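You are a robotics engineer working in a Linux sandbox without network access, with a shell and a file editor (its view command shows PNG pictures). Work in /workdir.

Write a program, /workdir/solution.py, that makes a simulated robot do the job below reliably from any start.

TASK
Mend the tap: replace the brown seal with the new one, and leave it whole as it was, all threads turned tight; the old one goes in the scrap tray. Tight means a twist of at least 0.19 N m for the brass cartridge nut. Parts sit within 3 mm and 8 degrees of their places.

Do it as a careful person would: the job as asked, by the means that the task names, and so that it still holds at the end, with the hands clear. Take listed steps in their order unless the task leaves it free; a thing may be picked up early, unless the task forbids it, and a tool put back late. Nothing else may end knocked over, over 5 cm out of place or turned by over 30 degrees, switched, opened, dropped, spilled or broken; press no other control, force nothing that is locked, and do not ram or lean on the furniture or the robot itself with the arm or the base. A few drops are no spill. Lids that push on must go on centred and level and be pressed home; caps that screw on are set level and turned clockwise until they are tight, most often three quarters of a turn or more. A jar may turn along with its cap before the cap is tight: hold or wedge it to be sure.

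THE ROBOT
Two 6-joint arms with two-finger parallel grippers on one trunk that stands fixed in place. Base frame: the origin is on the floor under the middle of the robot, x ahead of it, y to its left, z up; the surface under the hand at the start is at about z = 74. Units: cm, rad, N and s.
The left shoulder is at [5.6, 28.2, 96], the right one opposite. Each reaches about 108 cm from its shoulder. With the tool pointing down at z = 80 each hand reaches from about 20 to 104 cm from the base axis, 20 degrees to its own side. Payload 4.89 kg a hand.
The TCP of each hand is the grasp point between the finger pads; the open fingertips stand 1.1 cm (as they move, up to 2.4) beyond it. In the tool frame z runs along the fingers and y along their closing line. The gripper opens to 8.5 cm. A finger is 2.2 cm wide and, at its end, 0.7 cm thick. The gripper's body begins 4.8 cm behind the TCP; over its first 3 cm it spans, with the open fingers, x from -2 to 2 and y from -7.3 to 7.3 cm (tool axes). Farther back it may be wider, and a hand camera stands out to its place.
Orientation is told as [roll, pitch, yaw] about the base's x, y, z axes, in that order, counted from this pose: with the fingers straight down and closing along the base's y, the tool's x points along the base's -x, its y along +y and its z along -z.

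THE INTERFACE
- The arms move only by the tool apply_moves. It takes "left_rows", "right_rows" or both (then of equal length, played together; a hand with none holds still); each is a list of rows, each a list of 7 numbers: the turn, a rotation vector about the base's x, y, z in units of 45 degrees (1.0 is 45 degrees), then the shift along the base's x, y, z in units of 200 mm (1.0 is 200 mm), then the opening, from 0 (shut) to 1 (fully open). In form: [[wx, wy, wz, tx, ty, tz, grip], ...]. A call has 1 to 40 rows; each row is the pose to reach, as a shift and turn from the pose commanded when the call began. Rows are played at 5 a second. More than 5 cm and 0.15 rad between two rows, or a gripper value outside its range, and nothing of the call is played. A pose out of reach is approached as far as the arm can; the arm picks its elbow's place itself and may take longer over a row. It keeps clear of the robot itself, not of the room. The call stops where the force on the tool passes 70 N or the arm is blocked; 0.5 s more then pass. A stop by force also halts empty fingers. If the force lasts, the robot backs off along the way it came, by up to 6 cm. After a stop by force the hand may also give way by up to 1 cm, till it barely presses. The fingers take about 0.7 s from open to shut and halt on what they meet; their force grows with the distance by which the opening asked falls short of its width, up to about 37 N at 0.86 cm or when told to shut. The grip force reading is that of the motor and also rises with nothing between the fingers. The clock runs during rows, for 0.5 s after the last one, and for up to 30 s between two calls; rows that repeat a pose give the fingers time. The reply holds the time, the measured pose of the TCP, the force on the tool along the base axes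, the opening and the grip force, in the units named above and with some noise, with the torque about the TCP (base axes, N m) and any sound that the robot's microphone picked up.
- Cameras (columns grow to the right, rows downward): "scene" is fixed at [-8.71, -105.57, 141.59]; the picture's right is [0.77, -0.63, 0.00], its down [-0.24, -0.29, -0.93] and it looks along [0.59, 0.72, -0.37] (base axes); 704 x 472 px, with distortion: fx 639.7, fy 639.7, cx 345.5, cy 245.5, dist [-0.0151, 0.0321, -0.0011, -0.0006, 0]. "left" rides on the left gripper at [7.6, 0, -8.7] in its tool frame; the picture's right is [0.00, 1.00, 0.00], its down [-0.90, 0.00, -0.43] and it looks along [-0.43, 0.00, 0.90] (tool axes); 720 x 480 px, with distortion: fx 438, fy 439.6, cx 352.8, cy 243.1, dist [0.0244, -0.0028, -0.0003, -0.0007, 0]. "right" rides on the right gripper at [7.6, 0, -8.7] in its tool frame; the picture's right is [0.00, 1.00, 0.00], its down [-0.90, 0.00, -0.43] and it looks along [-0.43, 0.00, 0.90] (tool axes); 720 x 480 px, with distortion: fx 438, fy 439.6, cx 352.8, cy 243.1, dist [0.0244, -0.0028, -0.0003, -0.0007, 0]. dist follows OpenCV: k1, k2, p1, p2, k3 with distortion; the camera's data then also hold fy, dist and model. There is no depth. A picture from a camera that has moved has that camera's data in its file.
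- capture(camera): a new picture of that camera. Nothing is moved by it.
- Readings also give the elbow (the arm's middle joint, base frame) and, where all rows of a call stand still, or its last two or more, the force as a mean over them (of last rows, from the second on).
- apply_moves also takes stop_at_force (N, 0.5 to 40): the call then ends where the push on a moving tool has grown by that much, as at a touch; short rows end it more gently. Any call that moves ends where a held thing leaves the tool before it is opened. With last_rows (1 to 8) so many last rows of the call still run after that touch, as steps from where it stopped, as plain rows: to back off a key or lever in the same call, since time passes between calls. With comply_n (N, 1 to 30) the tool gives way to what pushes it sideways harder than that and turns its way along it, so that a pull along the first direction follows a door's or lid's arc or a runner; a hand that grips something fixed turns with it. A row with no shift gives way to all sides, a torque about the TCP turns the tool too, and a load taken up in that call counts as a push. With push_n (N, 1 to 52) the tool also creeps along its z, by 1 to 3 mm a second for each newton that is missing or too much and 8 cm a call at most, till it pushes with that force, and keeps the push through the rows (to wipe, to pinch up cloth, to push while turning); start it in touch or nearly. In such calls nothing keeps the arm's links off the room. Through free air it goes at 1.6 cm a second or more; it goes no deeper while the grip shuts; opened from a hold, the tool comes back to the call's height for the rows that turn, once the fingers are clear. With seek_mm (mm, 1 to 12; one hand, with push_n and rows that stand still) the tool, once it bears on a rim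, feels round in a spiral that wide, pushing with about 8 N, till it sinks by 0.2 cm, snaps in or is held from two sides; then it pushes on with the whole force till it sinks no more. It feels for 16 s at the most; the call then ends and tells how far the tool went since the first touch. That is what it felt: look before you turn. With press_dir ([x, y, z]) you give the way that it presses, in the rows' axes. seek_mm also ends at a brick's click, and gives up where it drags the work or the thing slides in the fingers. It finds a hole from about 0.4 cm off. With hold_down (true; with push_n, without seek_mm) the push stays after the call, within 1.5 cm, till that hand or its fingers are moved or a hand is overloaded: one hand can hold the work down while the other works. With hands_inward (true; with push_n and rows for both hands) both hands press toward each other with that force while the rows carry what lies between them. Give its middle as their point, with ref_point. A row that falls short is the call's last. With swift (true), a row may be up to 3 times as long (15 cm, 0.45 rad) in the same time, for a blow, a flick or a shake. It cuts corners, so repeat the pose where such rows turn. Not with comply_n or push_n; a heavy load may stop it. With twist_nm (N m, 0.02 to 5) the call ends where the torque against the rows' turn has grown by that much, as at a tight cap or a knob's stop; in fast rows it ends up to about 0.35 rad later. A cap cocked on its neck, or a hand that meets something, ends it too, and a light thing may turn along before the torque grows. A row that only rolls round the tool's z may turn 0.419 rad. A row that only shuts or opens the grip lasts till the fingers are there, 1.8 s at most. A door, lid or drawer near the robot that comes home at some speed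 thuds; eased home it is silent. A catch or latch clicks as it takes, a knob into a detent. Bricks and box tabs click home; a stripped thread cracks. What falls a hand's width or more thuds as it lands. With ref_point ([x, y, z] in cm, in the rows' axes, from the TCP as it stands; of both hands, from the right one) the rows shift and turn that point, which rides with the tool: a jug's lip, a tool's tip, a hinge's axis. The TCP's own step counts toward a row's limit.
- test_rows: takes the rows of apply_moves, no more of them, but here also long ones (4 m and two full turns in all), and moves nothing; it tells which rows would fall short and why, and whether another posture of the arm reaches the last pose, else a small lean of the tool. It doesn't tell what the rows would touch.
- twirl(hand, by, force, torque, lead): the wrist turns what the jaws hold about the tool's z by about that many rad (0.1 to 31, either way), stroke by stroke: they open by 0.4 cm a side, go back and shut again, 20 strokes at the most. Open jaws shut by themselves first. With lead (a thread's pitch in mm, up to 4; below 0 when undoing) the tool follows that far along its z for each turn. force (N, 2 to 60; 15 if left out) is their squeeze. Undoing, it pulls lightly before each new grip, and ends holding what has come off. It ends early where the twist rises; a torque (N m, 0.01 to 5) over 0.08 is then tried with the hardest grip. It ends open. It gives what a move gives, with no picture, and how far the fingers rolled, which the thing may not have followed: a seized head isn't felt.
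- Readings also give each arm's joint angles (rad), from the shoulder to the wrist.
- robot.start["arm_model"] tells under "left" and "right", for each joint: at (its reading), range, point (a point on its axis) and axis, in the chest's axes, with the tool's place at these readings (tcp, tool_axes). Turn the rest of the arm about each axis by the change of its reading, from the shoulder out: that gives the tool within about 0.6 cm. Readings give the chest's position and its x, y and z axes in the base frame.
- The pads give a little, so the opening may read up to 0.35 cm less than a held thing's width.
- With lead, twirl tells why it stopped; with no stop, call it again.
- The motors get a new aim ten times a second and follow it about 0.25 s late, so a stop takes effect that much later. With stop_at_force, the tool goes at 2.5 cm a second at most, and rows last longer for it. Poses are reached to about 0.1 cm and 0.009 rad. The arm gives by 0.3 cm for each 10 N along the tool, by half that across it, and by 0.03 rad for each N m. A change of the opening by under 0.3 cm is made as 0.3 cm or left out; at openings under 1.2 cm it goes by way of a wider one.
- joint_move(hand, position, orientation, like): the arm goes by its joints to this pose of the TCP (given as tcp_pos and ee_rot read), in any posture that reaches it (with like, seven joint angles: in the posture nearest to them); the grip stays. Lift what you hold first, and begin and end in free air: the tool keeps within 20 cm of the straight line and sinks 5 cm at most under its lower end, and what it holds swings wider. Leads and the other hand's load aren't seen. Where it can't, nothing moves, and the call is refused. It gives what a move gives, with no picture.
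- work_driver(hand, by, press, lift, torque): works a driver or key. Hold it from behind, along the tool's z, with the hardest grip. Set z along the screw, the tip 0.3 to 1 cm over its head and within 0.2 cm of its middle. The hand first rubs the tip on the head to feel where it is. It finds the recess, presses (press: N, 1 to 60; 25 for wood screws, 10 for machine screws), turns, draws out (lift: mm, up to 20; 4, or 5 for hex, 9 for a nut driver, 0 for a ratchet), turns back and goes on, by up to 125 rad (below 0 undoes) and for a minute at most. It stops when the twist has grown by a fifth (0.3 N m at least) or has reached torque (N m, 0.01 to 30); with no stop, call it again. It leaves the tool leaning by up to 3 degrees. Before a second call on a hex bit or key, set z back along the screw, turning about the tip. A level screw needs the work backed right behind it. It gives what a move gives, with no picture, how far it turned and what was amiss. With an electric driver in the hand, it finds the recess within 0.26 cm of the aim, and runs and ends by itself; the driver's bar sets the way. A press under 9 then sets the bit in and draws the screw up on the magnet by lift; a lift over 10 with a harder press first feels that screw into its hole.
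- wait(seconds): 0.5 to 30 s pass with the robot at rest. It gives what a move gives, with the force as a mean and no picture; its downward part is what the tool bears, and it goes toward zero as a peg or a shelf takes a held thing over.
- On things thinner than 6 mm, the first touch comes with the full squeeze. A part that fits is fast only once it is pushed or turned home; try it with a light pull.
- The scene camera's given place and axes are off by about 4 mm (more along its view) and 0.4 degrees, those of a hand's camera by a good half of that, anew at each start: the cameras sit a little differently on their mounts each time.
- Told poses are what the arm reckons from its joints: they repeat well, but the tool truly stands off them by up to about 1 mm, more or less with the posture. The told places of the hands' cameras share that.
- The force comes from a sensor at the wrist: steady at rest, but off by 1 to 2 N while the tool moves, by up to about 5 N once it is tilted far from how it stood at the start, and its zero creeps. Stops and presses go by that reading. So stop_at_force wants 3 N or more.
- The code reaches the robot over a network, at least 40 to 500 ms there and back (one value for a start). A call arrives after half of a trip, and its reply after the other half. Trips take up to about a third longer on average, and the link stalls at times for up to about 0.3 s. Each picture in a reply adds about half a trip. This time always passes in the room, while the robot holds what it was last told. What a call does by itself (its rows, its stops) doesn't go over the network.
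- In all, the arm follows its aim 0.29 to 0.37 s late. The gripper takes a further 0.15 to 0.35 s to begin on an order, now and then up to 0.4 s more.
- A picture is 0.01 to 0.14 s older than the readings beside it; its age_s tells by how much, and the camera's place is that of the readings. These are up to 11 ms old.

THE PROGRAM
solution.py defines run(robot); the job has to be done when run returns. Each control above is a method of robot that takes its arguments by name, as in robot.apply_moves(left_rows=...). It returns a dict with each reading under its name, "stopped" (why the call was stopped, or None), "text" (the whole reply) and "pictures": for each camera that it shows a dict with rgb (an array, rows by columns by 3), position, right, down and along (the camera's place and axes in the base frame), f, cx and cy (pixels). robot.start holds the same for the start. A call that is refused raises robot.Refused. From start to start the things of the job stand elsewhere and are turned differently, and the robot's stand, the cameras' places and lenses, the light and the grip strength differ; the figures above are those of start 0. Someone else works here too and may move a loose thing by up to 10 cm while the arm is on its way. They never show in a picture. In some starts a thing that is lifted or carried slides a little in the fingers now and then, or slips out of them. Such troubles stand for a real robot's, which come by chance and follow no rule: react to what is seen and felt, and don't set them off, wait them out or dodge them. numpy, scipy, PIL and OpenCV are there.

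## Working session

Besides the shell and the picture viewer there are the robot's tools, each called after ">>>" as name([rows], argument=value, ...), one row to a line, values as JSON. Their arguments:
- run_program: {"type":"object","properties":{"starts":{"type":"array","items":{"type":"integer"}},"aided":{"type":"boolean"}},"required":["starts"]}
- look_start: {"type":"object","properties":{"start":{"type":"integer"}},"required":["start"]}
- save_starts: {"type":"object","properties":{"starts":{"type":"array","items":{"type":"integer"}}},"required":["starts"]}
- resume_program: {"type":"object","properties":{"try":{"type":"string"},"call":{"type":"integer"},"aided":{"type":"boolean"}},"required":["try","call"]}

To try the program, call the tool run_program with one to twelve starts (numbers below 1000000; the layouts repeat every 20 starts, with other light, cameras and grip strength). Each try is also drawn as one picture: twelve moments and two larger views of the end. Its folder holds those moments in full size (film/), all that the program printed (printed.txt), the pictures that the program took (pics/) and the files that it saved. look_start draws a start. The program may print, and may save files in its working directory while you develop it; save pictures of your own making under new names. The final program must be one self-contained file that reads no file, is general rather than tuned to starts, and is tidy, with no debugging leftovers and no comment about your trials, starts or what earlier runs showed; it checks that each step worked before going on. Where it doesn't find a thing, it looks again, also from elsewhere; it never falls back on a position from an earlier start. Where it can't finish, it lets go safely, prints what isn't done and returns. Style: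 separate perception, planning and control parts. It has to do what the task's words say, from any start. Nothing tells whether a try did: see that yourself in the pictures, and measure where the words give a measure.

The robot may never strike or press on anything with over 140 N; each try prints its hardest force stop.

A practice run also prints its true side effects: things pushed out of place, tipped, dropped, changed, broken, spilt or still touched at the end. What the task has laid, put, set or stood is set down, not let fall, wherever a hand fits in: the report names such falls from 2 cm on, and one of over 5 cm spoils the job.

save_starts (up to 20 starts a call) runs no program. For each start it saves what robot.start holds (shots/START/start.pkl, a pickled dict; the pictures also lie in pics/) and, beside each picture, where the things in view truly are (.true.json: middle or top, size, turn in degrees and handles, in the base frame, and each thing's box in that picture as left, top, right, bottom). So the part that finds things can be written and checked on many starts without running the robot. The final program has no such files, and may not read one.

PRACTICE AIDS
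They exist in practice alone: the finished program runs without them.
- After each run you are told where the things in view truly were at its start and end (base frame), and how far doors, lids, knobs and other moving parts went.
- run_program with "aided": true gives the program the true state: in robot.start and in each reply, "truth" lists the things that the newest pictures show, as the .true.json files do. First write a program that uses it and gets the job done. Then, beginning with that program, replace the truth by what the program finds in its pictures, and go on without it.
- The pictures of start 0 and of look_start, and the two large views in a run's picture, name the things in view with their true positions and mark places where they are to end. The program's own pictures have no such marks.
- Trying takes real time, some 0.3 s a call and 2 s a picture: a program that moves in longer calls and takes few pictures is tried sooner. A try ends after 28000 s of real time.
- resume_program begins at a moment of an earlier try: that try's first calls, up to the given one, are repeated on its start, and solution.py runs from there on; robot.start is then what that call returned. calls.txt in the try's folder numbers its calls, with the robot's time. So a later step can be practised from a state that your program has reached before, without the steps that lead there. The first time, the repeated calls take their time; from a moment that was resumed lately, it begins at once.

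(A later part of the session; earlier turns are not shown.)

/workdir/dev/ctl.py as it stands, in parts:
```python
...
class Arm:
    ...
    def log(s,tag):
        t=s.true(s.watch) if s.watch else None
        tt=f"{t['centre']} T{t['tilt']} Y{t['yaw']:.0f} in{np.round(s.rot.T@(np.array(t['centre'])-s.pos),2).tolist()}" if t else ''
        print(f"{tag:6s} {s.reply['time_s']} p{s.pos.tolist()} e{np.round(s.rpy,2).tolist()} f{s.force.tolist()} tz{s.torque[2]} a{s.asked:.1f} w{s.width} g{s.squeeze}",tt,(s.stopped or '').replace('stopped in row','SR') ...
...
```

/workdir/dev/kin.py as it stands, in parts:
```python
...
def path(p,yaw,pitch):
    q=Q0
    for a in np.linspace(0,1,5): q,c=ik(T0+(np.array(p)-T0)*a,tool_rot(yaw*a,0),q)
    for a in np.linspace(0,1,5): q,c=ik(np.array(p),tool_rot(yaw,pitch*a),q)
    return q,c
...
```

```bash
cd /workdir; cat > dev/ev.py <<'EOF'
import sys,glob,re,numpy as np,os
for d in sorted(glob.glob(f'/workdir/runs/{sys.argv[1]}*')):
    print('==',os.path.basename(d))
    f=d+'/log.txt' if os.path.exists(d+'/log.txt') else d+'/printed.txt'
    prev=None; last=''
    for l in open(f):
        l=l.rstrip()
        if l.startswith('LOOK'): last=' '.join(l.split()[1:3])
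        if re.search('LOST|RIM|ON TA|GAVE|thud|crack|left the|blocked|seated False|give ',l) and not l.startswith('LOOK'): print('  !',last,'|',l[:210])
        m=re.search(r'a([\d.]+) w([\d.]+) g([\d.]+) (\[.*?\]) T(\d+) Y(-?\d+) in(\[.*?\])',l)
        if m and float(m[1])<float(m[2])+0.01 and float(m[3])>2 and float(m[2])>1:
            v=np.array(eval(m[7])); T=int(m[5])
            if prev is not None and (np.abs(v-prev[0]).max()>0.22 or abs(T-prev[1])>2) and np.abs(v).max()<5: print('  slide',last,'|',prev,'->',v,T,l[:45])
            prev=(v,T)
        elif m or l.startswith('grip'): prev=None
        if l.startswith('OFFSET') and 'seal' in l: print('  ',l)
EOF
python3 dev/ev.py 027
```

```text
== 027_start0
  slide old seal | (array([0.62, 0.  , 0.64]), 0) -> [0.26 0.   1.17] 1        265.3 p[68.0, 4.88, 92.42] e[0.0, 0.9,
  slide old seal | (array([ 0.28, -0.01,  1.16]), 1) -> [0.18 0.02 1.17] 12        269.9 p[71.02, 34.79, 94.18] e[0.0, 0.
  slide seal over | (array([-0.33,  0.03,  1.63]), 0) -> [-0.36  0.02  1.4 ] 0        314.4 p[67.98, 2.92, 89.15] e[0.0, 0.9
   OFFSET seal [-0.01 -0.15]
  slide nut seated | (array([0.05, 0.05, 1.62]), 0) -> [-0.05  0.05  1.22] 0 LOOK nut seated True 428.7 p[68.05, 3.95, 87.
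== 027_start1
  ! old seal |        278.1 p[67.95, -5.06, 92.4] e[0.0, 0.91, 1.58] f[-0.2, -1.3, 2.5] tz0.04 a3.2 w3.33 g3.6 [68.0, -6.2, 91.3] T0 Y-90 in[-0.16, -0.05, 1.58] SR 3 (left hand): the held thing left the tool; th
  slide old seal | (array([ 0.63, -0.06,  0.72]), 0) -> [-0.16 -0.05  1.58] 0        278.1 p[67.95, -5.06, 92.4] e[0.0, 0.9
  slide old seal | (array([-0.19,  0.03,  1.6 ]), 0) -> [-0.21  0.02  1.58] 12        282.9 p[70.92, 24.96, 94.14] e[-0.0, 0
  ! seal at | grip   318.0 p[65.34, -24.36, 76.91] e[0.01, 0.9, -1.82] f[1.8, -0.9, 1.8] tz0.2 a3.2 w3.25 g3.6 [65.7, -23.3, 75.7] T0 Y-106 in[-0.26, 0.07, 1.63] SR 3  held thing left the tool; the commanded pose
  slide seal over | (array([-0.26,  0.02,  1.64]), 0) -> [-0.25  0.01  1.4 ] 0        329.3 p[67.89, -7.04, 89.16] e[0.01, 0
   OFFSET seal [-0.02 -0.25]
  slide seal popped | (array([-0.26,  0.02,  1.24]), 0) -> [-0.26  0.04  1.24] 3 lower  334.9 p[67.96, -6.71, 85.77] e[0.01, 0
  ! seal popped | RIM
  ! seal popped | give   344.4 p[67.96, -6.82, 85.17] e[0.01, 0.9, -1.56] f[0.7, -1.9, 0.0] tz0.1 a3.2 w5.28 g38.7 [68.0, -6.0, 84.2] T4 Y-92 in[-0.25, 0.04, 1.25]
  slide seal popped | (array([-0.25,  0.04,  1.25]), 4) -> [-0.24  0.06  1.24] 0 lower  348.3 p[67.94, -6.83, 79.95] e[0.01, 0
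  ! spout over | give   385.8 p[64.77, -2.15, 87.85] e[0.0, -0.01, -0.88] f[2.3, -3.1, -2.1] tz-0.03 a0.0 w2.6 g39.0 [65.0, -2.4, 85.3] T2 Y-140 in[-0.32, 0.01, 2.55]
  ! spout over | give   390.8 p[64.81, -2.2, 85.4] e[0.0, -0.0, -0.87] f[0.1, -0.9, -2.3] tz0.0 a0.0 w2.6 g39.2 [65.0, -2.5, 82.8] T2 Y-140 in[-0.34, -0.06, 2.6]
  slide nut seated | (array([0.11, 0.01, 1.45]), 0) -> [-0.16 -0.03  1.44] 0 roll   546.5 p[67.85, -5.94, 86.44] e[-0.0, 0
  ! lever gripped | LOST lever
== 027_start2
  ! spout gripped |        270.9 p[64.82, 2.86, 94.3] e[-0.0, -0.0, -0.87] f[-0.9, -0.2, -0.6] tz0.03 a0.0 w0.0 g24.9 [64.5, 2.4, 84.4] T15 Y-135 in[-0.12, -0.52, 9.9] SR 8  held thing left the tool; the commanded pose
  ! spout gripped | LOST spout
  ! old seal |        336.4 p[68.0, -0.02, 92.37] e[0.01, 0.9, 1.58] f[1.0, -0.4, -2.4] tz-0.13 a3.2 w3.37 g3.6 [68.0, -1.2, 91.7] T0 Y-90 in[0.21, -0.0, 1.34] SR 3 (left hand): the held thing left the tool; th
  slide old seal | (array([ 0.64, -0.01,  0.69]), 0) -> [ 0.21 -0.    1.34] 0        336.4 p[68.0, -0.02, 92.37] e[0.01, 0.
  slide old seal | (array([ 0.21, -0.  ,  1.33]), 0) -> [ 0.15 -0.    1.29] 12        342.0 p[71.0, 29.85, 94.19] e[-0.0, 0.
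  slide seal over | (array([-0.32, -0.05,  1.69]), 0) -> [-0.29  0.05  1.4 ] 1        394.8 p[68.06, -2.02, 89.09] e[-0.01, 
   OFFSET seal [ 0.08 -0.1 ]
  ! spout gripped | LOST spout
== 027_start4
  ! old seal |        287.4 p[68.06, -5.1, 92.37] e[-0.0, 0.9, 1.57] f[-0.4, -0.8, -3.9] tz0.04 a3.2 w3.29 g3.9 [68.1, -6.1, 91.9] T1 Y-90 in[0.25, -0.03, 1.08] SR 3 (left hand): the held thing left the tool; th
  slide old seal | (array([0.59, 0.04, 0.55]), 1) -> [ 0.25 -0.03  1.08] 1        287.4 p[68.06, -5.1, 92.37] e[-0.0, 0.
  slide old seal | (array([0.23, 0.04, 1.09]), 1) -> [ 0.2  -0.01  1.1 ] 12        292.4 p[70.99, 24.86, 94.12] e[0.0, 0.
   OFFSET seal [ 0.02 -0.13]
  ! spout gripped | LOST spout
  ! spout over | give   405.9 p[64.78, -2.15, 85.42] e[0.0, -0.0, -0.87] f[3.3, -3.3, -3.0] tz-0.01 a0.0 w2.59 g39.8 [65.0, -2.4, 82.8] T2 Y-140 in[-0.32, 0.0, 2.62]
== 027_start5
  ! old seal |        306.2 p[68.07, -5.14, 92.34] e[0.0, 0.9, 1.58] f[-1.8, 2.0, -2.3] tz0.17 a3.2 w3.31 g3.5 [68.1, -6.1, 91.7] T0 Y-90 in[0.1, -0.03, 1.15] SR 3 (left hand): the held thing left the tool; th
  slide old seal | (array([ 0.64, -0.05,  0.61]), 0) -> [ 0.1  -0.03  1.15] 0        306.2 p[68.07, -5.14, 92.34] e[0.0, 0.
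  slide old seal | (array([ 0.21, -0.03,  1.21]), 0) -> [ 0.19 -0.03  1.17] 11        311.7 p[70.97, 24.8, 94.17] e[0.0, 0.7
  slide seal over | (array([-0.34,  0.05,  1.71]), 0) -> [-0.37 -0.01  1.34] 0        362.9 p[68.0, -7.03, 89.12] e[0.0, 0.9
   OFFSET seal [-0.02 -0.16]
== 027_start6
  slide old seal | (array([0.62, 0.  , 0.68]), 1) -> [-0.15  0.02  1.43] 2        267.0 p[73.01, -10.08, 92.41] e[-0.01,
  slide old seal | (array([-0.1 , -0.01,  1.38]), 2) -> [-0.11 -0.01  1.47] 9        271.5 p[75.99, 19.87, 94.09] e[-0.0, 0
  slide seal over | (array([-0.32,  0.03,  1.62]), 0) -> [-0.37  0.01  1.37] 0        313.3 p[72.99, -11.94, 89.05] e[0.0, 0
   OFFSET seal [ 0.01 -0.15]
  ! spout over | give   356.8 p[69.83, -7.15, 87.5] e[0.0, 0.0, -0.87] f[0.1, -1.2, -2.5] tz-0.04 a0.0 w2.6 g40.2 [70.0, -7.4, 85.0] T1 Y-140 in[-0.31, -0.03, 2.5]
  ! spout over | give   361.6 p[69.84, -7.19, 85.3] e[0.0, 0.0, -0.87] f[0.0, -0.3, -2.4] tz0.0 a0.0 w2.6 g40.1 [70.0, -7.4, 82.7] T1 Y-140 in[-0.28, -0.02, 2.6]
  ! bearing gripped | LOST bearing
== 027_start7
  ! old seal |        308.6 p[67.95, 10.0, 92.36] e[0.0, 0.9, 1.58] f[-0.1, -0.4, -0.3] tz-0.01 a3.2 w3.36 g3.1 [68.0, 8.9, 91.4] T1 Y-90 in[-0.07, -0.05, 1.46] SR 3 (left hand): the held thing left the tool; th
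  slide old seal | (array([ 0.68, -0.05,  0.7 ]), 1) -> [-0.07 -0.05  1.46] 1        308.6 p[67.95, 10.0, 92.36] e[0.0, 0.9
  slide old seal | (array([-0.1 , -0.04,  1.45]), 1) -> [-0.12  0.04  1.49] 12        314.1 p[70.94, 39.87, 94.12] e[0.0, 0.
   OFFSET seal [ 0.07 -0.12]
  ! spout over | give   413.9 p[64.76, 12.88, 86.57] e[0.0, 0.0, -0.87] f[0.3, 0.0, -3.0] tz-0.02 a0.0 w2.59 g32.8 [65.0, 12.6, 84.0] T1 Y-140 in[-0.38, 0.0, 2.57]
  slide nut seated | (array([ 0.08, -0.02,  1.52]), 0) -> [-0.32 -0.02  1.51] 0 roll   585.3 p[67.67, 9.05, 86.51] e[-0.0, -0
  ! lever gripped |        666.2 p[50.2, 9.13, 94.99] e[-0.0, 0.0, -0.0] f[-0.3, 1.1, -0.1] tz-0.01 a0.0 w0.0 g20.7 [50.4, 6.6, 75.3] T180 Y-106 in[-0.26, -2.47, 19.7] SR 4  held thing left the tool; the commanded pose heard: thud
  ! lever gripped | LOST lever
  ! lever gripped | LOST lever
  ! lever gripped | LOST lever
  ! lever LOST | GAVE UP
== 027_start8
  ! old seal |        278.1 p[67.95, 9.93, 92.36] e[-0.0, 0.9, 1.57] f[1.5, -2.8, -1.2] tz-0.09 a3.2 w3.33 g3.4 [68.0, 8.8, 91.4] T1 Y-90 in[-0.05, -0.04, 1.48] SR 3 (left hand): the held thing left the tool; th
  slide old seal | (array([ 0.73, -0.05,  0.73]), 1) -> [-0.05 -0.04  1.48] 1        278.1 p[67.95, 9.93, 92.36] e[-0.0, 0.
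  slide old seal | (array([-0.08, -0.04,  1.51]), 1) -> [-0.05 -0.07  1.49] 11        283.0 p[70.93, 39.93, 94.07] e[0.0, 0.
  ! seal at | grip   318.8 p[55.16, -21.38, 76.97] e[0.0, 0.9, -2.09] f[2.7, -4.0, 1.2] tz0.51 a3.2 w3.33 g3.5 [55.8, -20.4, 75.8] T1 Y-120 in[-0.18, 0.06, 1.64] SR 3  held thing left the tool; the commanded pose
  slide seal over | (array([-0.2 ,  0.07,  1.68]), 0) -> [-0.21  0.02  1.41] 1        331.4 p[67.99, 8.02, 89.14] e[-0.0, 0.
   OFFSET seal [ 0.04 -0.12]
  ! spout over | give   377.8 p[64.79, 12.82, 86.93] e[0.0, 0.0, -0.87] f[-0.1, -0.8, -2.6] tz-0.04 a0.0 w2.58 g39.8 [65.0, 12.6, 84.4] T1 Y-140 in[-0.31, 0.01, 2.53]
```

```bash
cd /workdir; f(){ echo "== $1 $2"; grep -B$3 -A$4 -m1 "$2" runs/027_start$1/printed.txt | grep -v "^LOOK" | cut -c1-185 | sed -e 's/^  */ /'; }; f 1 "LOST lever" 14 5; f 2 "LOST spout" 5 8; grep -n "FOUND spout" runs/027_start2/printed.txt runs/027_start4/printed.txt;  f 4 "LOST spout" 10 1; f 6 "LOST bearing" 14 6; f 7 "LOST lever" 6 0; f 0 "nut seated" 6 3
```

```text
== 1 LOST lever
lower  590.5 p[67.93, -5.93, 86.56] e[0.0, 0.0, 0.0] f[-0.6, -0.6, 1.1] tz0.02 a0.0 w5.6 g38.5 [68.0, -6.0, 85.4] T0 Y-90 in[-0.07, -0.08, 1.16] SR 16  force on the tool changed by as m
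grip   592.9 p[67.93, -5.93, 86.56] e[0.0, 0.0, -0.0] f[-0.6, -0.7, 0.3] tz0.02 a7.5 w7.49 g0.1 [68.0, -6.0, 85.3] T0 Y-90 in[-0.07, -0.08, 1.26]  
 594.5 p[67.81, -5.92, 95.03] e[0.0, 0.0, -0.0] f[-0.4, -0.9, -0.1] tz0.01 a7.5 w7.49 g0.0 [68.0, -6.0, 85.3] T0 Y-90 in[-0.19, -0.13, 9.73]  
 596.2 p[67.81, -5.92, 95.01] e[0.0, 0.0, -0.0] f[-0.3, -1.3, 0.2] tz0.0 a8.5 w8.51 g0.0 [37.8, -6.1, 75.3] T0 Y-90 in[29.97, -0.34, 19.77]  
 599.0 p[40.96, -5.95, 94.97] e[-0.0, -0.0, 0.01] f[-0.4, -0.8, 0.5] tz0.01 a8.5 w8.51 g0.2 [37.8, -6.1, 75.3] T0 Y-90 in[3.22, -0.07, 19.66]  
FOUND lever [37.8, -6.1, 75.3] 0 -90.0
 601.2 p[41.08, -6.05, 94.96] e[-0.0, -0.0, -0.0] f[-0.3, -0.7, 0.1] tz0.01 a6.5 w6.52 g0.0 [37.8, -6.1, 75.3] T0 Y-90 in[3.32, 0.03, 19.65]  
 603.2 p[41.14, -6.07, 80.56] e[0.0, 0.0, -0.0] f[0.0, -1.3, 0.5] tz0.01 a6.5 w6.52 g0.0 [35.5, 2.0, 75.3] T0 Y-101 in[5.66, 8.03, 5.3]  
 606.2 p[41.09, -6.15, 76.64] e[0.0, 0.0, -0.0] f[0.0, -1.1, 0.4] tz0.02 a6.5 w6.52 g0.0 [35.2, 3.0, 75.3] T0 Y-100 in[5.91, 9.13, 1.39]  
grip   608.5 p[41.09, -6.15, 76.64] e[0.0, 0.0, -0.0] f[-0.4, -0.7, 0.5] tz0.02 a0.0 w0.0 g31.5 [35.2, 3.0, 75.3] T0 Y-100 in[5.91, 9.13, 1.39]  
LOST lever
 611.7 p[41.07, -6.15, 95.01] e[0.0, 0.0, -0.0] f[-0.1, -0.8, -0.3] tz-0.01 a8.5 w8.51 g0.0 [35.2, 3.0, 75.3] T0 Y-100 in[5.78, 9.1, 19.76]  
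 612.9 p[41.17, -6.13, 95.01] e[0.0, -0.0, -0.0] f[-0.5, -1.2, -0.5] tz0.01 a8.5 w8.51 g0.0 [35.2, 3.0, 75.3] T0 Y-100 in[6.04, 9.12, 19.69]  
FOUND lever [35.2, 3.0, 75.3] 0 -100.0
== 2 LOST spout
 265.6 p[64.8, 2.82, 83.56] e[-0.0, -0.0, -0.88] f[-0.3, 0.4, 0.7] tz0.03 a4.5 w4.52 g0.0 [65.0, 2.5, 81.0] T1 Y-140 in[-0.36, -0.04, 2.56]  
grip   267.8 p[64.81, 2.82, 83.57] e[-0.0, -0.0, -0.88] f[-0.3, 0.3, 0.6] tz0.03 a0.0 w2.6 g30.5 [65.0, 2.5, 81.0] T1 Y-140 in[-0.36, -0.05, 2.57]  
 270.9 p[64.82, 2.86, 94.3] e[-0.0, -0.0, -0.87] f[-0.9, -0.2, -0.6] tz0.03 a0.0 w0.0 g24.9 [64.5, 2.4, 84.4] T15 Y-135 in[-0.12, -0.52, 9.9] SR 8  held thing left the tool; the c
LOST spout
 273.7 p[64.8, 2.84, 94.98] e[-0.0, -0.0, -0.87] f[0.1, 0.7, -0.2] tz0.01 a8.5 w8.48 g0.1 [64.5, 2.4, 84.4] T15 Y-135 in[-0.11, -0.46, 10.58]  
 275.2 p[64.9, 2.83, 94.99] e[0.0, 0.0, -0.87] f[0.0, 0.7, -0.1] tz0.02 a8.5 w8.48 g0.1 [64.5, 2.4, 84.4] T15 Y-135 in[-0.1, -0.6, 10.59]  
FOUND spout [64.5, 2.4, 84.4] 15 -135.0
 277.9 p[64.38, 2.58, 94.98] e[0.0, -0.01, -0.79] f[-0.7, -0.1, 0.4] tz0.03 a4.5 w4.49 g0.0 [64.5, 2.4, 84.4] T15 Y-135 in[-0.14, -0.04, 10.58]  
 279.8 p[64.51, 2.56, 87.54] e[0.0, 0.0, -0.78] f[0.1, 0.6, 0.7] tz0.05 a4.5 w4.49 g0.1 [64.5, 2.4, 84.4] T15 Y-135 in[-0.11, -0.13, 3.14]  
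runs/027_start2/printed.txt:135:FOUND spout [65.0, 2.5, 81.0] 1 -140.0
runs/027_start2/printed.txt:148:FOUND spout [64.5, 2.4, 84.4] 15 -135.0
runs/027_start2/printed.txt:218:FOUND spout [38.0, 15.6, 75.7] 1 -139.0
runs/027_start2/printed.txt:230:FOUND spout [32.3, 8.8, 75.7] 1 -134.0
runs/027_start4/printed.txt:135:FOUND spout [65.0, -2.4, 81.0] 1 -140.0
runs/027_start4/printed.txt:205:FOUND spout [38.0, 10.6, 75.7] 1 -140.0
runs/027_start4/printed.txt:217:FOUND spout [40.8, 18.8, 75.7] 1 -143.0
== 4 LOST spout
 362.0 p[67.99, -5.95, 95.02] e[-0.01, 0.0, 0.0] f[1.7, 0.1, -0.5] tz-0.01 a8.5 w8.52 g0.1 [38.0, 10.6, 75.7] T1 Y-140 in[29.85, 16.87, 19.26]  
 365.5 p[37.82, 10.82, 94.97] e[0.0, -0.0, -0.87] f[2.3, -0.8, 0.0] tz0.0 a8.5 w8.52 g0.1 [38.0, 10.6, 75.7] T1 Y-140 in[-0.25, -0.08, 19.27]  
FOUND spout [38.0, 10.6, 75.7] 1 -140.0
 367.9 p[37.73, 10.9, 94.99] e[0.0, 0.0, -0.87] f[2.0, -0.7, -0.7] tz-0.01 a4.5 w4.51 g0.1 [38.0, 10.6, 75.7] T1 Y-140 in[-0.4, -0.06, 19.29]  
 370.0 p[37.8, 10.83, 82.24] e[0.0, -0.0, -0.87] f[1.6, -0.2, -0.2] tz0.01 a4.5 w4.51 g0.0 [40.8, 18.8, 75.7] T1 Y-143 in[4.19, 7.42, 6.53]  
 373.1 p[37.77, 10.89, 78.24] e[-0.0, 0.01, -0.87] f[1.4, 0.2, -0.3] tz0.02 a4.5 w4.51 g0.1 [40.8, 18.8, 75.7] T1 Y-143 in[4.1, 7.41, 2.55]  
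grip   375.2 p[37.77, 10.9, 78.25] e[-0.0, 0.01, -0.87] f[1.7, 0.3, -0.8] tz0.01 a0.0 w0.0 g31.6 [40.8, 18.8, 75.7] T1 Y-143 in[4.09, 7.4, 2.56]  
LOST spout
== 6 LOST bearing
 369.2 p[69.86, -7.15, 94.99] e[0.0, 0.0, -0.87] f[-1.1, 0.3, -0.4] tz0.0 a8.5 w8.53 g0.0 [58.1, -11.0, 74.3] T0 Y-90 in[4.5, -11.53, 20.69]  
 371.6 p[58.02, -10.93, 94.98] e[-0.0, -0.0, 0.0] f[0.0, -0.1, -0.7] tz-0.02 a8.5 w8.53 g0.1 [58.1, -11.0, 74.3] T0 Y-90 in[-0.04, 0.01, 20.68]  
FOUND bearing [58.1, -11.0, 74.3] 0 -90.0
 373.6 p[58.1, -11.0, 94.99] e[0.01, 0.0, -0.0] f[0.2, -0.1, 0.0] tz0.0 a7.0 w7.03 g0.0 [58.1, -11.0, 74.3] T0 Y-90 in[-0.04, -0.19, 20.69]  
 375.5 p[58.08, -11.03, 80.16] e[-0.0, -0.0, 0.01] f[-0.3, -0.4, 0.2] tz0.01 a7.0 w7.03 g0.1 [53.3, -9.1, 74.3] T0 Y-90 in[4.79, 2.0, 5.83]  
 378.2 p[58.09, -11.02, 76.25] e[0.0, 0.0, -0.0] f[0.0, -0.2, 0.5] tz0.01 a7.0 w7.03 g0.0 [51.4, -8.4, 74.3] T0 Y-90 in[6.69, 2.6, 1.97]  
roll   380.0 p[58.09, -11.01, 76.25] e[0.0, 0.0, -1.57] f[-0.5, -0.1, 0.5] tz0.0 a7.0 w7.03 g0.0 [51.4, -8.4, 74.3] T0 Y-90 in[2.6, -6.69, 1.96]  
grip   382.8 p[58.19, -11.02, 76.38] e[-0.0, 0.0, -1.57] f[0.6, -1.8, 5.0] tz0.01 a0.0 w0.0 g32.2 [51.4, -8.4, 74.3] T0 Y-90 in[2.61, -6.79, 2.09]  
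grip   385.4 p[58.16, -11.02, 76.39] e[-0.0, 0.0, -1.57] f[-1.1, -0.4, 0.1] tz-0.01 a7.0 w6.99 g0.0 [51.4, -8.4, 74.3] T0 Y-90 in[2.61, -6.76, 2.1]  
roll   387.1 p[58.08, -10.99, 76.23] e[0.0, 0.0, -0.0] f[-1.1, -0.1, -0.8] tz-0.02 a7.0 w6.99 g0.0 [51.4, -8.4, 74.3] T0 Y-90 in[6.69, 2.57, 1.93]  
grip   389.5 p[58.07, -10.96, 76.4] e[-0.0, 0.0, -0.01] f[-1.2, -0.3, 5.3] tz-0.01 a0.0 w0.0 g32.1 [51.4, -8.4, 74.3] T0 Y-90 in[6.68, 2.53, 2.1]  
LOST bearing
 392.2 p[58.07, -10.99, 94.83] e[-0.0, 0.0, -0.0] f[-1.1, -0.3, -1.0] tz-0.01 a8.5 w8.48 g0.1 [51.4, -8.4, 74.3] T0 Y-90 in[6.58, 2.66, 20.55]  
 393.3 p[58.1, -10.98, 94.99] e[0.0, 0.0, 0.0] f[-1.3, -0.1, -0.6] tz-0.01 a8.5 w8.48 g0.0 [51.4, -8.4, 74.3] T0 Y-90 in[6.69, 2.53, 20.7]  
FOUND bearing [51.4, -8.4, 74.3] 0 -90.0
 395.1 p[51.37, -8.4, 94.99] e[0.0, -0.0, -0.0] f[-0.1, -0.5, 0.6] tz-0.02 a7.0 w6.99 g0.1 [51.4, -8.4, 74.3] T0 Y-90 in[-0.01, -0.08, 20.69]  
== 7 LOST lever
 658.7 p[41.08, 9.11, 76.6] e[-0.0, -0.0, -0.0] f[-0.4, 0.6, -0.1] tz0.0 a6.5 w6.48 g0.0 [37.8, 9.1, 75.3] T0 Y-90 in[3.29, -0.01, 1.28]  
grip   661.4 p[41.08, 9.11, 76.62] e[-0.0, -0.0, -0.0] f[-0.1, 0.8, -0.1] tz0.0 a0.0 w4.39 g32.4 [37.8, 9.1, 75.3] T0 Y-90 in[3.29, -0.01, 1.3]  
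 664.5 p[41.09, 9.09, 95.02] e[-0.0, -0.0, -0.0] f[-0.1, 1.2, -1.5] tz-0.01 a0.0 w4.39 g33.2 [37.7, 9.1, 93.7] T0 Y-90 in[3.39, 0.01, 1.31]  
 666.2 p[50.2, 9.13, 94.99] e[-0.0, 0.0, -0.0] f[-0.3, 1.1, -0.1] tz-0.01 a0.0 w0.0 g20.7 [50.4, 6.6, 75.3] T180 Y-106 in[-0.26, -2.47, 19.7] SR 4  held thing left the tool; the c
LOST lever
== 0 nut seated
 421.4 p[53.14, 15.96, 94.99] e[-0.0, 0.0, 0.0] f[0.1, -0.7, -1.7] tz-0.01 a0.0 w4.88 g36.5 [53.1, 16.0, 93.4] T0 Y-38 in[0.04, 0.04, 1.59]  
 423.8 p[67.95, 3.95, 95.03] e[-0.0, 0.0, 0.0] f[-0.4, -0.6, -1.5] tz0.01 a0.0 w4.88 g36.1 [67.9, 4.0, 93.4] T0 Y-38 in[0.05, 0.05, 1.63]  
OFFSET nut [ 0.05  0.05 -0.  ]
 425.1 p[68.04, 3.87, 92.43] e[-0.0, 0.0, -0.01] f[-0.2, -0.6, -0.8] tz0.0 a0.0 w4.88 g37.2 [68.0, 3.9, 90.9] T0 Y-39 in[0.04, 0.03, 1.53]  
lower  428.7 p[68.05, 3.95, 87.32] e[-0.0, 0.0, -0.01] f[-2.1, -1.0, -1.5] tz0.01 a0.0 w4.88 g36.3 [68.0, 4.0, 85.7] T0 Y-39 in[0.05, 0.05, 1.62] SR 15  force on the tool changed by as 
grip   430.7 p[68.09, 3.95, 87.65] e[-0.0, -0.0, -0.01] f[-0.2, -0.5, -0.6] tz0.0 a6.2 w6.22 g0.0 [68.0, 4.0, 85.6] T0 Y-41 in[0.09, 0.05, 2.05]  
roll   432.9 p[68.11, 3.95, 87.65] e[0.0, 0.0, 2.36] f[-0.2, -0.8, -0.4] tz0.0 a6.2 w6.22 g0.1 [68.0, 4.0, 85.6] T0 Y-41 in[-0.12, 0.03, 2.05]  
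 434.0 p[67.97, 3.92, 87.15] e[-0.01, 0.0, 2.37] f[-0.1, -0.3, 0.3] tz0.0 a6.2 w6.22 g0.1 [68.0, 4.0, 85.6] T0 Y-41 in[-0.04, -0.07, 1.55]  
```

```bash
cd /workdir; ls; ls dev runs; cat dev/ctl.py; cat dev/aided1.py
```

```text
dev
pics
runs
shots
solution.py
start0
dev:
aided1.py
ctl.py
e.py
ev.py
kin.py
lib0.py
m.py
ortho.py
p.sh
strip.py

runs:
002_start3
003_start3
004_start3
005_start3
006_start3
007_start3
008_start3
009_start3
010_start3
011_start3
012_start3
013_start3
014_start3
015_start3
016_start3
017_start3
018_start3
019_start3
020_start3
021_start3
022_start3
023_start3
023_start7
024_start3
025_start3
026_start3
027_start0
027_start1
027_start2
027_start4
027_start5
027_start6
027_start7
027_start8
import numpy as np, pickle
from scipy.spatial.transform import Rotation as Rot
DOWN=np.diag([-1.,1,-1]); UP=np.array([0,0,1.])
def tool_rot(yaw=0.,pitch=0.,roll=0.): return Rot.from_euler('xyz',[roll,pitch,yaw]).as_matrix()@DOWN
def heading(a): return np.array([np.cos(a),np.sin(a)])
def wrap(a): return (a+np.pi)%(2*np.pi)-np.pi
LOG=[]
class Arm:
    watch=None
    def __init__(s,robot,side):
        s.robot=robot; s.side=side; s._read(robot.start); s.asked=0 if s.squeeze>15 else min(8.5,s.width); s.truth=robot.start.get('truth',[])
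    def _read(s,r):
        k=s.side; s.reply=r
        s.pos=np.array(r[k+'_tcp_pos']); s.rpy=np.array(r[k+'_ee_rot']); s.rot=tool_rot(*s.rpy[::-1])
        s.force=np.array(r[k+'_force']); s.torque=np.array(r[k+'_torque']); s.width=r[k+'_grip_width']; s.squeeze=r[k+'_grip_force']
        s.stopped=r.get('stopped'); s.heard=' '.join(l for l in r.get('text','').split('\n') if 'heard' in l)
        s.truth=r.get('truth',[])
    def true(s,name):
        T=[t for t in s.truth if name in t['name'] and 'centre' in t]
        return T[0] if T else None
    def log(s,tag):
        t=s.true(s.watch) if s.watch else None
        tt=f"{t['centre']} T{t['tilt']} Y{t['yaw']:.0f} in{np.round(s.rot.T@(np.array(t['centre'])-s.pos),2).tolist()}" if t else ''
        print(f"{tag:6s} {s.reply['time_s']} p{s.pos.tolist()} e{np.round(s.rpy,2).tolist()} f{s.force.tolist()} tz{s.torque[2]} a{s.asked:.1f} w{s.width} g{s.squeeze}",tt,(s.stopped or '').replace('stopped in row','SR').replace('(right hand): the','')[:50],s.heard)
    def play(s,turns,shifts,opening,tag='',**kw):
        rows=[[*map(float,np.array(w)/(np.pi/4)),*map(float,np.array(d)/20),float(opening/8.5)] for w,d in zip(turns,shifts)]
        s._read(s.robot.apply_moves(**{s.side+'_rows':rows},**kw)); s.asked=opening; s.log(tag)
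    def shift(s,d=(0,0,0),w=(0,0,0),opening=None,step=3.,hold=1,tag='',**kw):
        d=np.array(d,float); w=np.array(w,float)
        n=int(min(40-hold,max(1,np.ceil(np.linalg.norm(d)/step),np.ceil(np.linalg.norm(w)/0.13))))
        a=np.r_[np.arange(1,n+1)/n,[1]*hold][:,None]
        s.play(a*w,a*d,s.asked if opening is None else opening,tag,**kw)
    def move(s,pos,rot=None,**kw):
        w=Rot.from_matrix(rot@s.rot.T).as_rotvec() if rot is not None else np.zeros(3)
        s.shift(np.array(pos)-s.pos,w,**kw)
    def grip(s,opening): s.shift(opening=opening,hold=2,tag='grip')
    def roll(s,a,rise=0.,step=0.41,**kw):
        n=int(np.ceil(abs(a)/step)); k=np.r_[np.arange(1,n+1)/n,1][:,None]
        s.play(-k*a*s.rot[:,2],k*0*UP,s.asked,'roll',**kw)
    def wait(s,t=0.5): s._read(s.robot.wait(seconds=t)); s.log('wait')
    def look(s,tag,cam=None):
        r=s.robot.capture(camera=cam or s.side); s.truth=r.get('truth',[])
        p=dict(r['pictures'][cam or s.side]); p.pop('rgb')
        LOG.append(dict(tag=tag,cam=cam or s.side,pic=p,truth=s.truth,pos=s.pos,rot=s.rot,width=s.width,time=s.reply['time_s']))
        pickle.dump(LOG,open('log.pkl','wb'))
        s.log('LOOK '+tag); return r['pictures'][cam or s.side]
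PARTS={ # grip z on tap, open, width, grip z on table, reach, azimuth, yaw
 'lever':dict(z=90.0,open=6.5,w=4.42,table=76.6,reach=0,c=3.3,az=np.pi,yaw=0,slot=(-27,0)),
 'dome':dict(z=86.55,open=7.5,w=5.6,table=77.0,reach=0,c=0,az=0,yaw=0,slot=(-15,24)),
 'nut':dict(z=86.5,open=6.5,w=4.9,table=77.05,reach=0,c=0,az=0,yaw=0,slot=(-15,12)),
 'bearing':dict(z=84.95,open=7.0,w=5.18,table=76.17,reach=0,c=0,az=0,yaw=0,slot=(-15,0)),
 'spout':dict(z=83.55,open=4.5,w=2.59,table=78.27,reach=5,c=4.65,az=np.radians(130),yaw=-0.873,slot=(-27,13)),
}
HIGH=95.
def where(R,name):
    t=R.true(name); P=PARTS[name]; az=np.radians(t['yaw']-90)
    return np.array(t['centre'][:2])-P['c']*heading(az), (wrap(az-P['az']) if P['c'] else 0.)
def grip_xy(P,xy,turn=0): return xy+P['reach']*heading(P['az']+turn)

def at(pt,rot,off): return np.array(pt)-rot@np.array(off)
class Lost(Exception): pass
def check(R,name):
    if abs(R.width-PARTS[name]['w'])>0.4: print('LOST',name); R.look(name+' LOST'); raise Lost
def carry(R,name,*a,**k): R.move(*a,**k); check(R,name)
def park(R,name,tap):
    P=PARTS[name]; rot=tool_rot(P['yaw']); xy=grip_xy(P,tap+P['slot'])
    carry(R,name,[*R.pos[:2],HIGH],step=1.5); R.look(name+' lifted')
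    carry(R,name,[*xy,R.pos[2]],rot); carry(R,name,[*xy,P['table']+2.5],rot)
    R.look(name+' over table')
    R.shift([0,0,-3.5],step=0.25,stop_at_force=4,tag='down')
    R.grip(P['open']); R.move([*xy,HIGH-5],rot); R.look(name+' parked'); R.shift([0,0,5])
def fetch(R,name,xy,turn=0.,z=None,centre=False):
    P=PARTS[name]; rot=tool_rot(P['yaw']+turn); xy=grip_xy(P,xy,turn); z=z or P['z']
    R.move([*xy,max(R.pos[2],z+4)],rot,opening=P['open'])
    R.move([*xy,z+4],rot); R.look(name+' under hand'); R.move([*xy,z],rot,step=0.5,stop_at_force=6)
    if centre: R.roll(-np.pi/2); R.grip(0); R.grip(P['open']); R.roll(np.pi/2)
    R.grip(0); R.look(name+' gripped'); check(R,name)
def find(R,name,xy):
    P=PARTS[name]
    R.move([*R.pos[:2],HIGH],opening=8.5); R.move([*grip_xy(P,xy),HIGH],tool_rot(P['yaw'])); R.look(name+' search')
    if R.true(name) is None: R.move([*xy,112],tool_rot(0)); R.look(name+' search high')
    t=R.true(name); print('FOUND',name,t['centre'],t['tilt'],t['yaw'])
    return (*where(R,name),t['centre'][2]>80)
def remove(R,name,tap):
    P=PARTS[name]; R.watch=name
    for k in range(3):
        try:
            xy,turn,ontap=find(R,name,tap)
            if not ontap: print('ON TABLE',name); return tap
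            if name=='nut' and k==0: tap=unscrew(R,tap)
            else: fetch(R,name,tap,turn)
            if name=='lever': R.shift([0,0,2],step=0.3); check(R,name)
            park(R,name,tap); return tap
        except Lost: pass
    raise SystemExit
def unscrew(R,tap):
    R.move([*tap,89.5],tool_rot(0),opening=6.5); R.move([*tap,86.5],tool_rot(0),step=0.5,stop_at_force=6)
    R.grip(0); y=R.pos[1]; R.look('nut gripped'); R.grip(6.2); R.roll(-np.pi/2); R.grip(0); x=R.pos[0]; R.grip(6.2)
    tap=np.array([x,y]); print('AXIS',tap)
    R.roll(-0.8); turned=0
    for k in range(6):
        R.move([*tap,86.5+turned*0.15/(2*np.pi)],tool_rot(-2.37))
        R.grip(0)
        if k==0:
            for j in range(3): R.roll(0.1,step=0.05)
        R.shift([0,0,0.12])
        a=(2.37 if k<5 else 0.)-R.rpy[2]
        R.roll(a); turned+=a+(0.3 if k==0 else 0)
        if k<5: R.grip(6.2); R.roll(-4.74)
    R.shift([0,0,1.],step=0.2,stop_at_force=6)
    return tap
def lower(R,z,tol=0.35):
    base=R.force.copy()
    for k in range(10):
        R.shift([0,0,z-0.7-R.pos[2]],step=0.4,stop_at_force=4,tag='lower')
        if R.pos[2]<z+tol: return True
        R.shift([0,0,-0.2],hold=2,tag='feel'); f=R.force-base
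        if np.hypot(*f[:2])>1.5: R.shift([*(f[:2]*0.025),0.1],tag='give')
        elif f[2]>2.5: R.shift([0,0,0.3]); print('RIM')
    return False
def tighten(R,tap):
    R.grip(6.2); R.roll(2.37)
    for k in range(8):
        R.move([*tap,87.15-k*0.11],tool_rot(2.37)); R.grip(0); R.shift([0,0,-0.15])
        R.roll(-4.74,twist_nm=0.15)
        if R.stopped: break
        R.grip(6.2); R.roll(4.74)
    if R.rpy[2]<-1.2: R.grip(6.2); R.roll(2.); R.grip(0)
    for k in range(25):
        R.roll(-0.06,step=0.03)
        if R.torque[2]>0.3: break
    R.wait(); R.look('nut tight')
def refit(R,name,tap):
    P=PARTS[name]; R.watch=name; rot=tool_rot(P['yaw']); place=tap+P['slot']
    for k in range(3):
        try:
            xy,turn,ontap=find(R,name,place)
            if ontap: print('ON TAP',name); return
            fetch(R,name,xy,turn,P['table'],centre=not P['c'])
            carry(R,name,[*R.pos[:2],HIGH]); xy=grip_xy(P,tap)
            carry(R,name,[*xy,HIGH],rot); R.look(name+' over tap')
            off=R.rot.T@(np.r_[where(R,name)[0],R.pos[2]]-R.pos); print('OFFSET',name,np.round(off,2))
            xy=tap-(R.rot@off)[:2]
            carry(R,name,[*xy,{'lever':92.5,'dome':92,'nut':92.5,'bearing':92,'spout':94}[name]],rot)
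            ok=lower(R,{'nut':87.3,'lever':90.2}.get(name,P['z'])); check(R,name); R.look(name+' seated '+str(ok))
            if name=='nut': tighten(R,tap)
            R.grip(P['open']); R.move([*R.pos[:2],HIGH])
            if name=='lever':
                R.grip(0); R.move([*tap,93.5],rot); R.shift([0,0,-2],step=0.2,stop_at_force=4)
                for j in range(12):
                    R.shift([0,0,-0.2],hold=2,tag='press')
                    if R.force[2]>26 or R.heard: break
                R.shift([0,0,6])
            return
        except Lost: place=R.pos[:2].copy()
    raise SystemExit
def old_seal(L,tap):
    L.watch='brown'; rot=tool_rot(np.pi/2,0.9); off=[0.6,0,0.7]
    L.move([tap[0],tap[1]+25,108],tool_rot(np.pi/2))
    L.move(at([*tap,94],rot,off),rot,opening=7.5); L.look('old seal above')
    L.move(at([*tap,78.95],rot,off),rot,step=0.5,stop_at_force=5)
    L.grip(3.2); L.shift([0,0,7.5],step=0.5,stop_at_force=8); L.look('old seal 86')
    L.shift([0,0,6],step=3); L.shift([0,0,1]); L.look('old seal 93')
    rot=tool_rot(np.pi/2,0.7); off=[-0.1,0,1.4]
    L.move(at([tap[0]+3,tap[1]+30,93],rot,off),rot); L.look('tray')
    t=[t for t in L.truth if 'tray' in t['name'] and 'centre' in t][0]['centre']
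    L.move(at([t[0],t[1]-1,80],rot,off),rot); L.look('tray low')
    L.shift([0,0,-6],step=0.3,stop_at_force=3); L.look('tray down')
    L.grip(6.3); L.shift([0,0,12]); L.look('tray after')
    L.move([tap[0]-5,tap[1]+35,112],tool_rot(np.pi/2)); L.move([38,58,115],tool_rot(0))
def new_seal(R,tap):
    R.watch='new seal'
    R.move([tap[0]-5,tap[1]-20,105],tool_rot(0),opening=8.5); R.look('seal search')
    t=R.true('new seal'); c=t['centre'][:2]; yaw=np.radians(R.true('seal rest')['yaw'])
    rot=tool_rot(yaw,0.9); off=[-0.33,0,1.53]
    R.move([*c,100],tool_rot(yaw))
    R.move(at([*c,82],rot,off),rot); R.look('seal near')
    t=R.true('new seal'); c=t['centre'][:2]; yaw=np.radians(R.true('seal rest')['yaw']); rot=tool_rot(yaw,0.9)
    R.move(at([*c,80],rot,off),rot,opening=7)
    R.move(at([*c,t['centre'][2]+0.03],rot,off),rot,step=0.4,stop_at_force=4); R.look('seal at')
    R.grip(3.2); R.grip(3.2)
    R.shift([0,0,1.5],step=0.3); R.look('seal lifted')
    R.shift([0,0,16])
    rot=tool_rot(-np.pi/2,0.9)
    R.move(at([*tap,93],rot,off),rot)
    R.move(at([*tap,90.5],rot,off),rot); R.look('seal over stem')
    if R.squeeze<1.5: print('LOST seal'); return False
    R.shift([0,0,-2.6],step=1.3); R.wait(); R.look('seal popped')
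    c=np.array(R.true('new seal')['centre']); print('OFFSET seal',c[:2]-tap)
    R.shift([*(tap-c[:2]),0]); ok=lower(R,R.pos[2]-c[2]+78.95); R.look('seal seated '+str(ok))
    R.grip(6.5); R.shift([0,0,15]); R.look('seal after')
    R.move([*tap,100],tool_rot(-np.pi/2)); R.roll(np.pi/2)
    return True
def run(robot):
    R=Arm(robot,'right'); L=Arm(robot,'left')
    R.look('start'); t=R.true('dome') or L.true('dome')
    L.move([38,58,115],tool_rot(0))
    tap=np.array(t['centre'][:2])
    R.move([tap[0]-8,tap[1]-12,108],tool_rot(0)); R.look('survey right')
    R.move([tap[0]-8,tap[1]+14,108],tool_rot(0)); R.look('survey left')
    R.move([*tap,100],tool_rot(0)); R.look('survey tap')
    try:
        for name in PARTS: tap=remove(R,name,tap)
        R.move([tap[0]-15,tap[1]-35,108],tool_rot(0))
        old_seal(L,tap)
        if not new_seal(R,tap): return
        for name in list(PARTS)[::-1]: refit(R,name,tap)
        R.move([*tap,102],tool_rot(0),opening=8.5); R.look('end')
    except SystemExit: print('GAVE UP')
```

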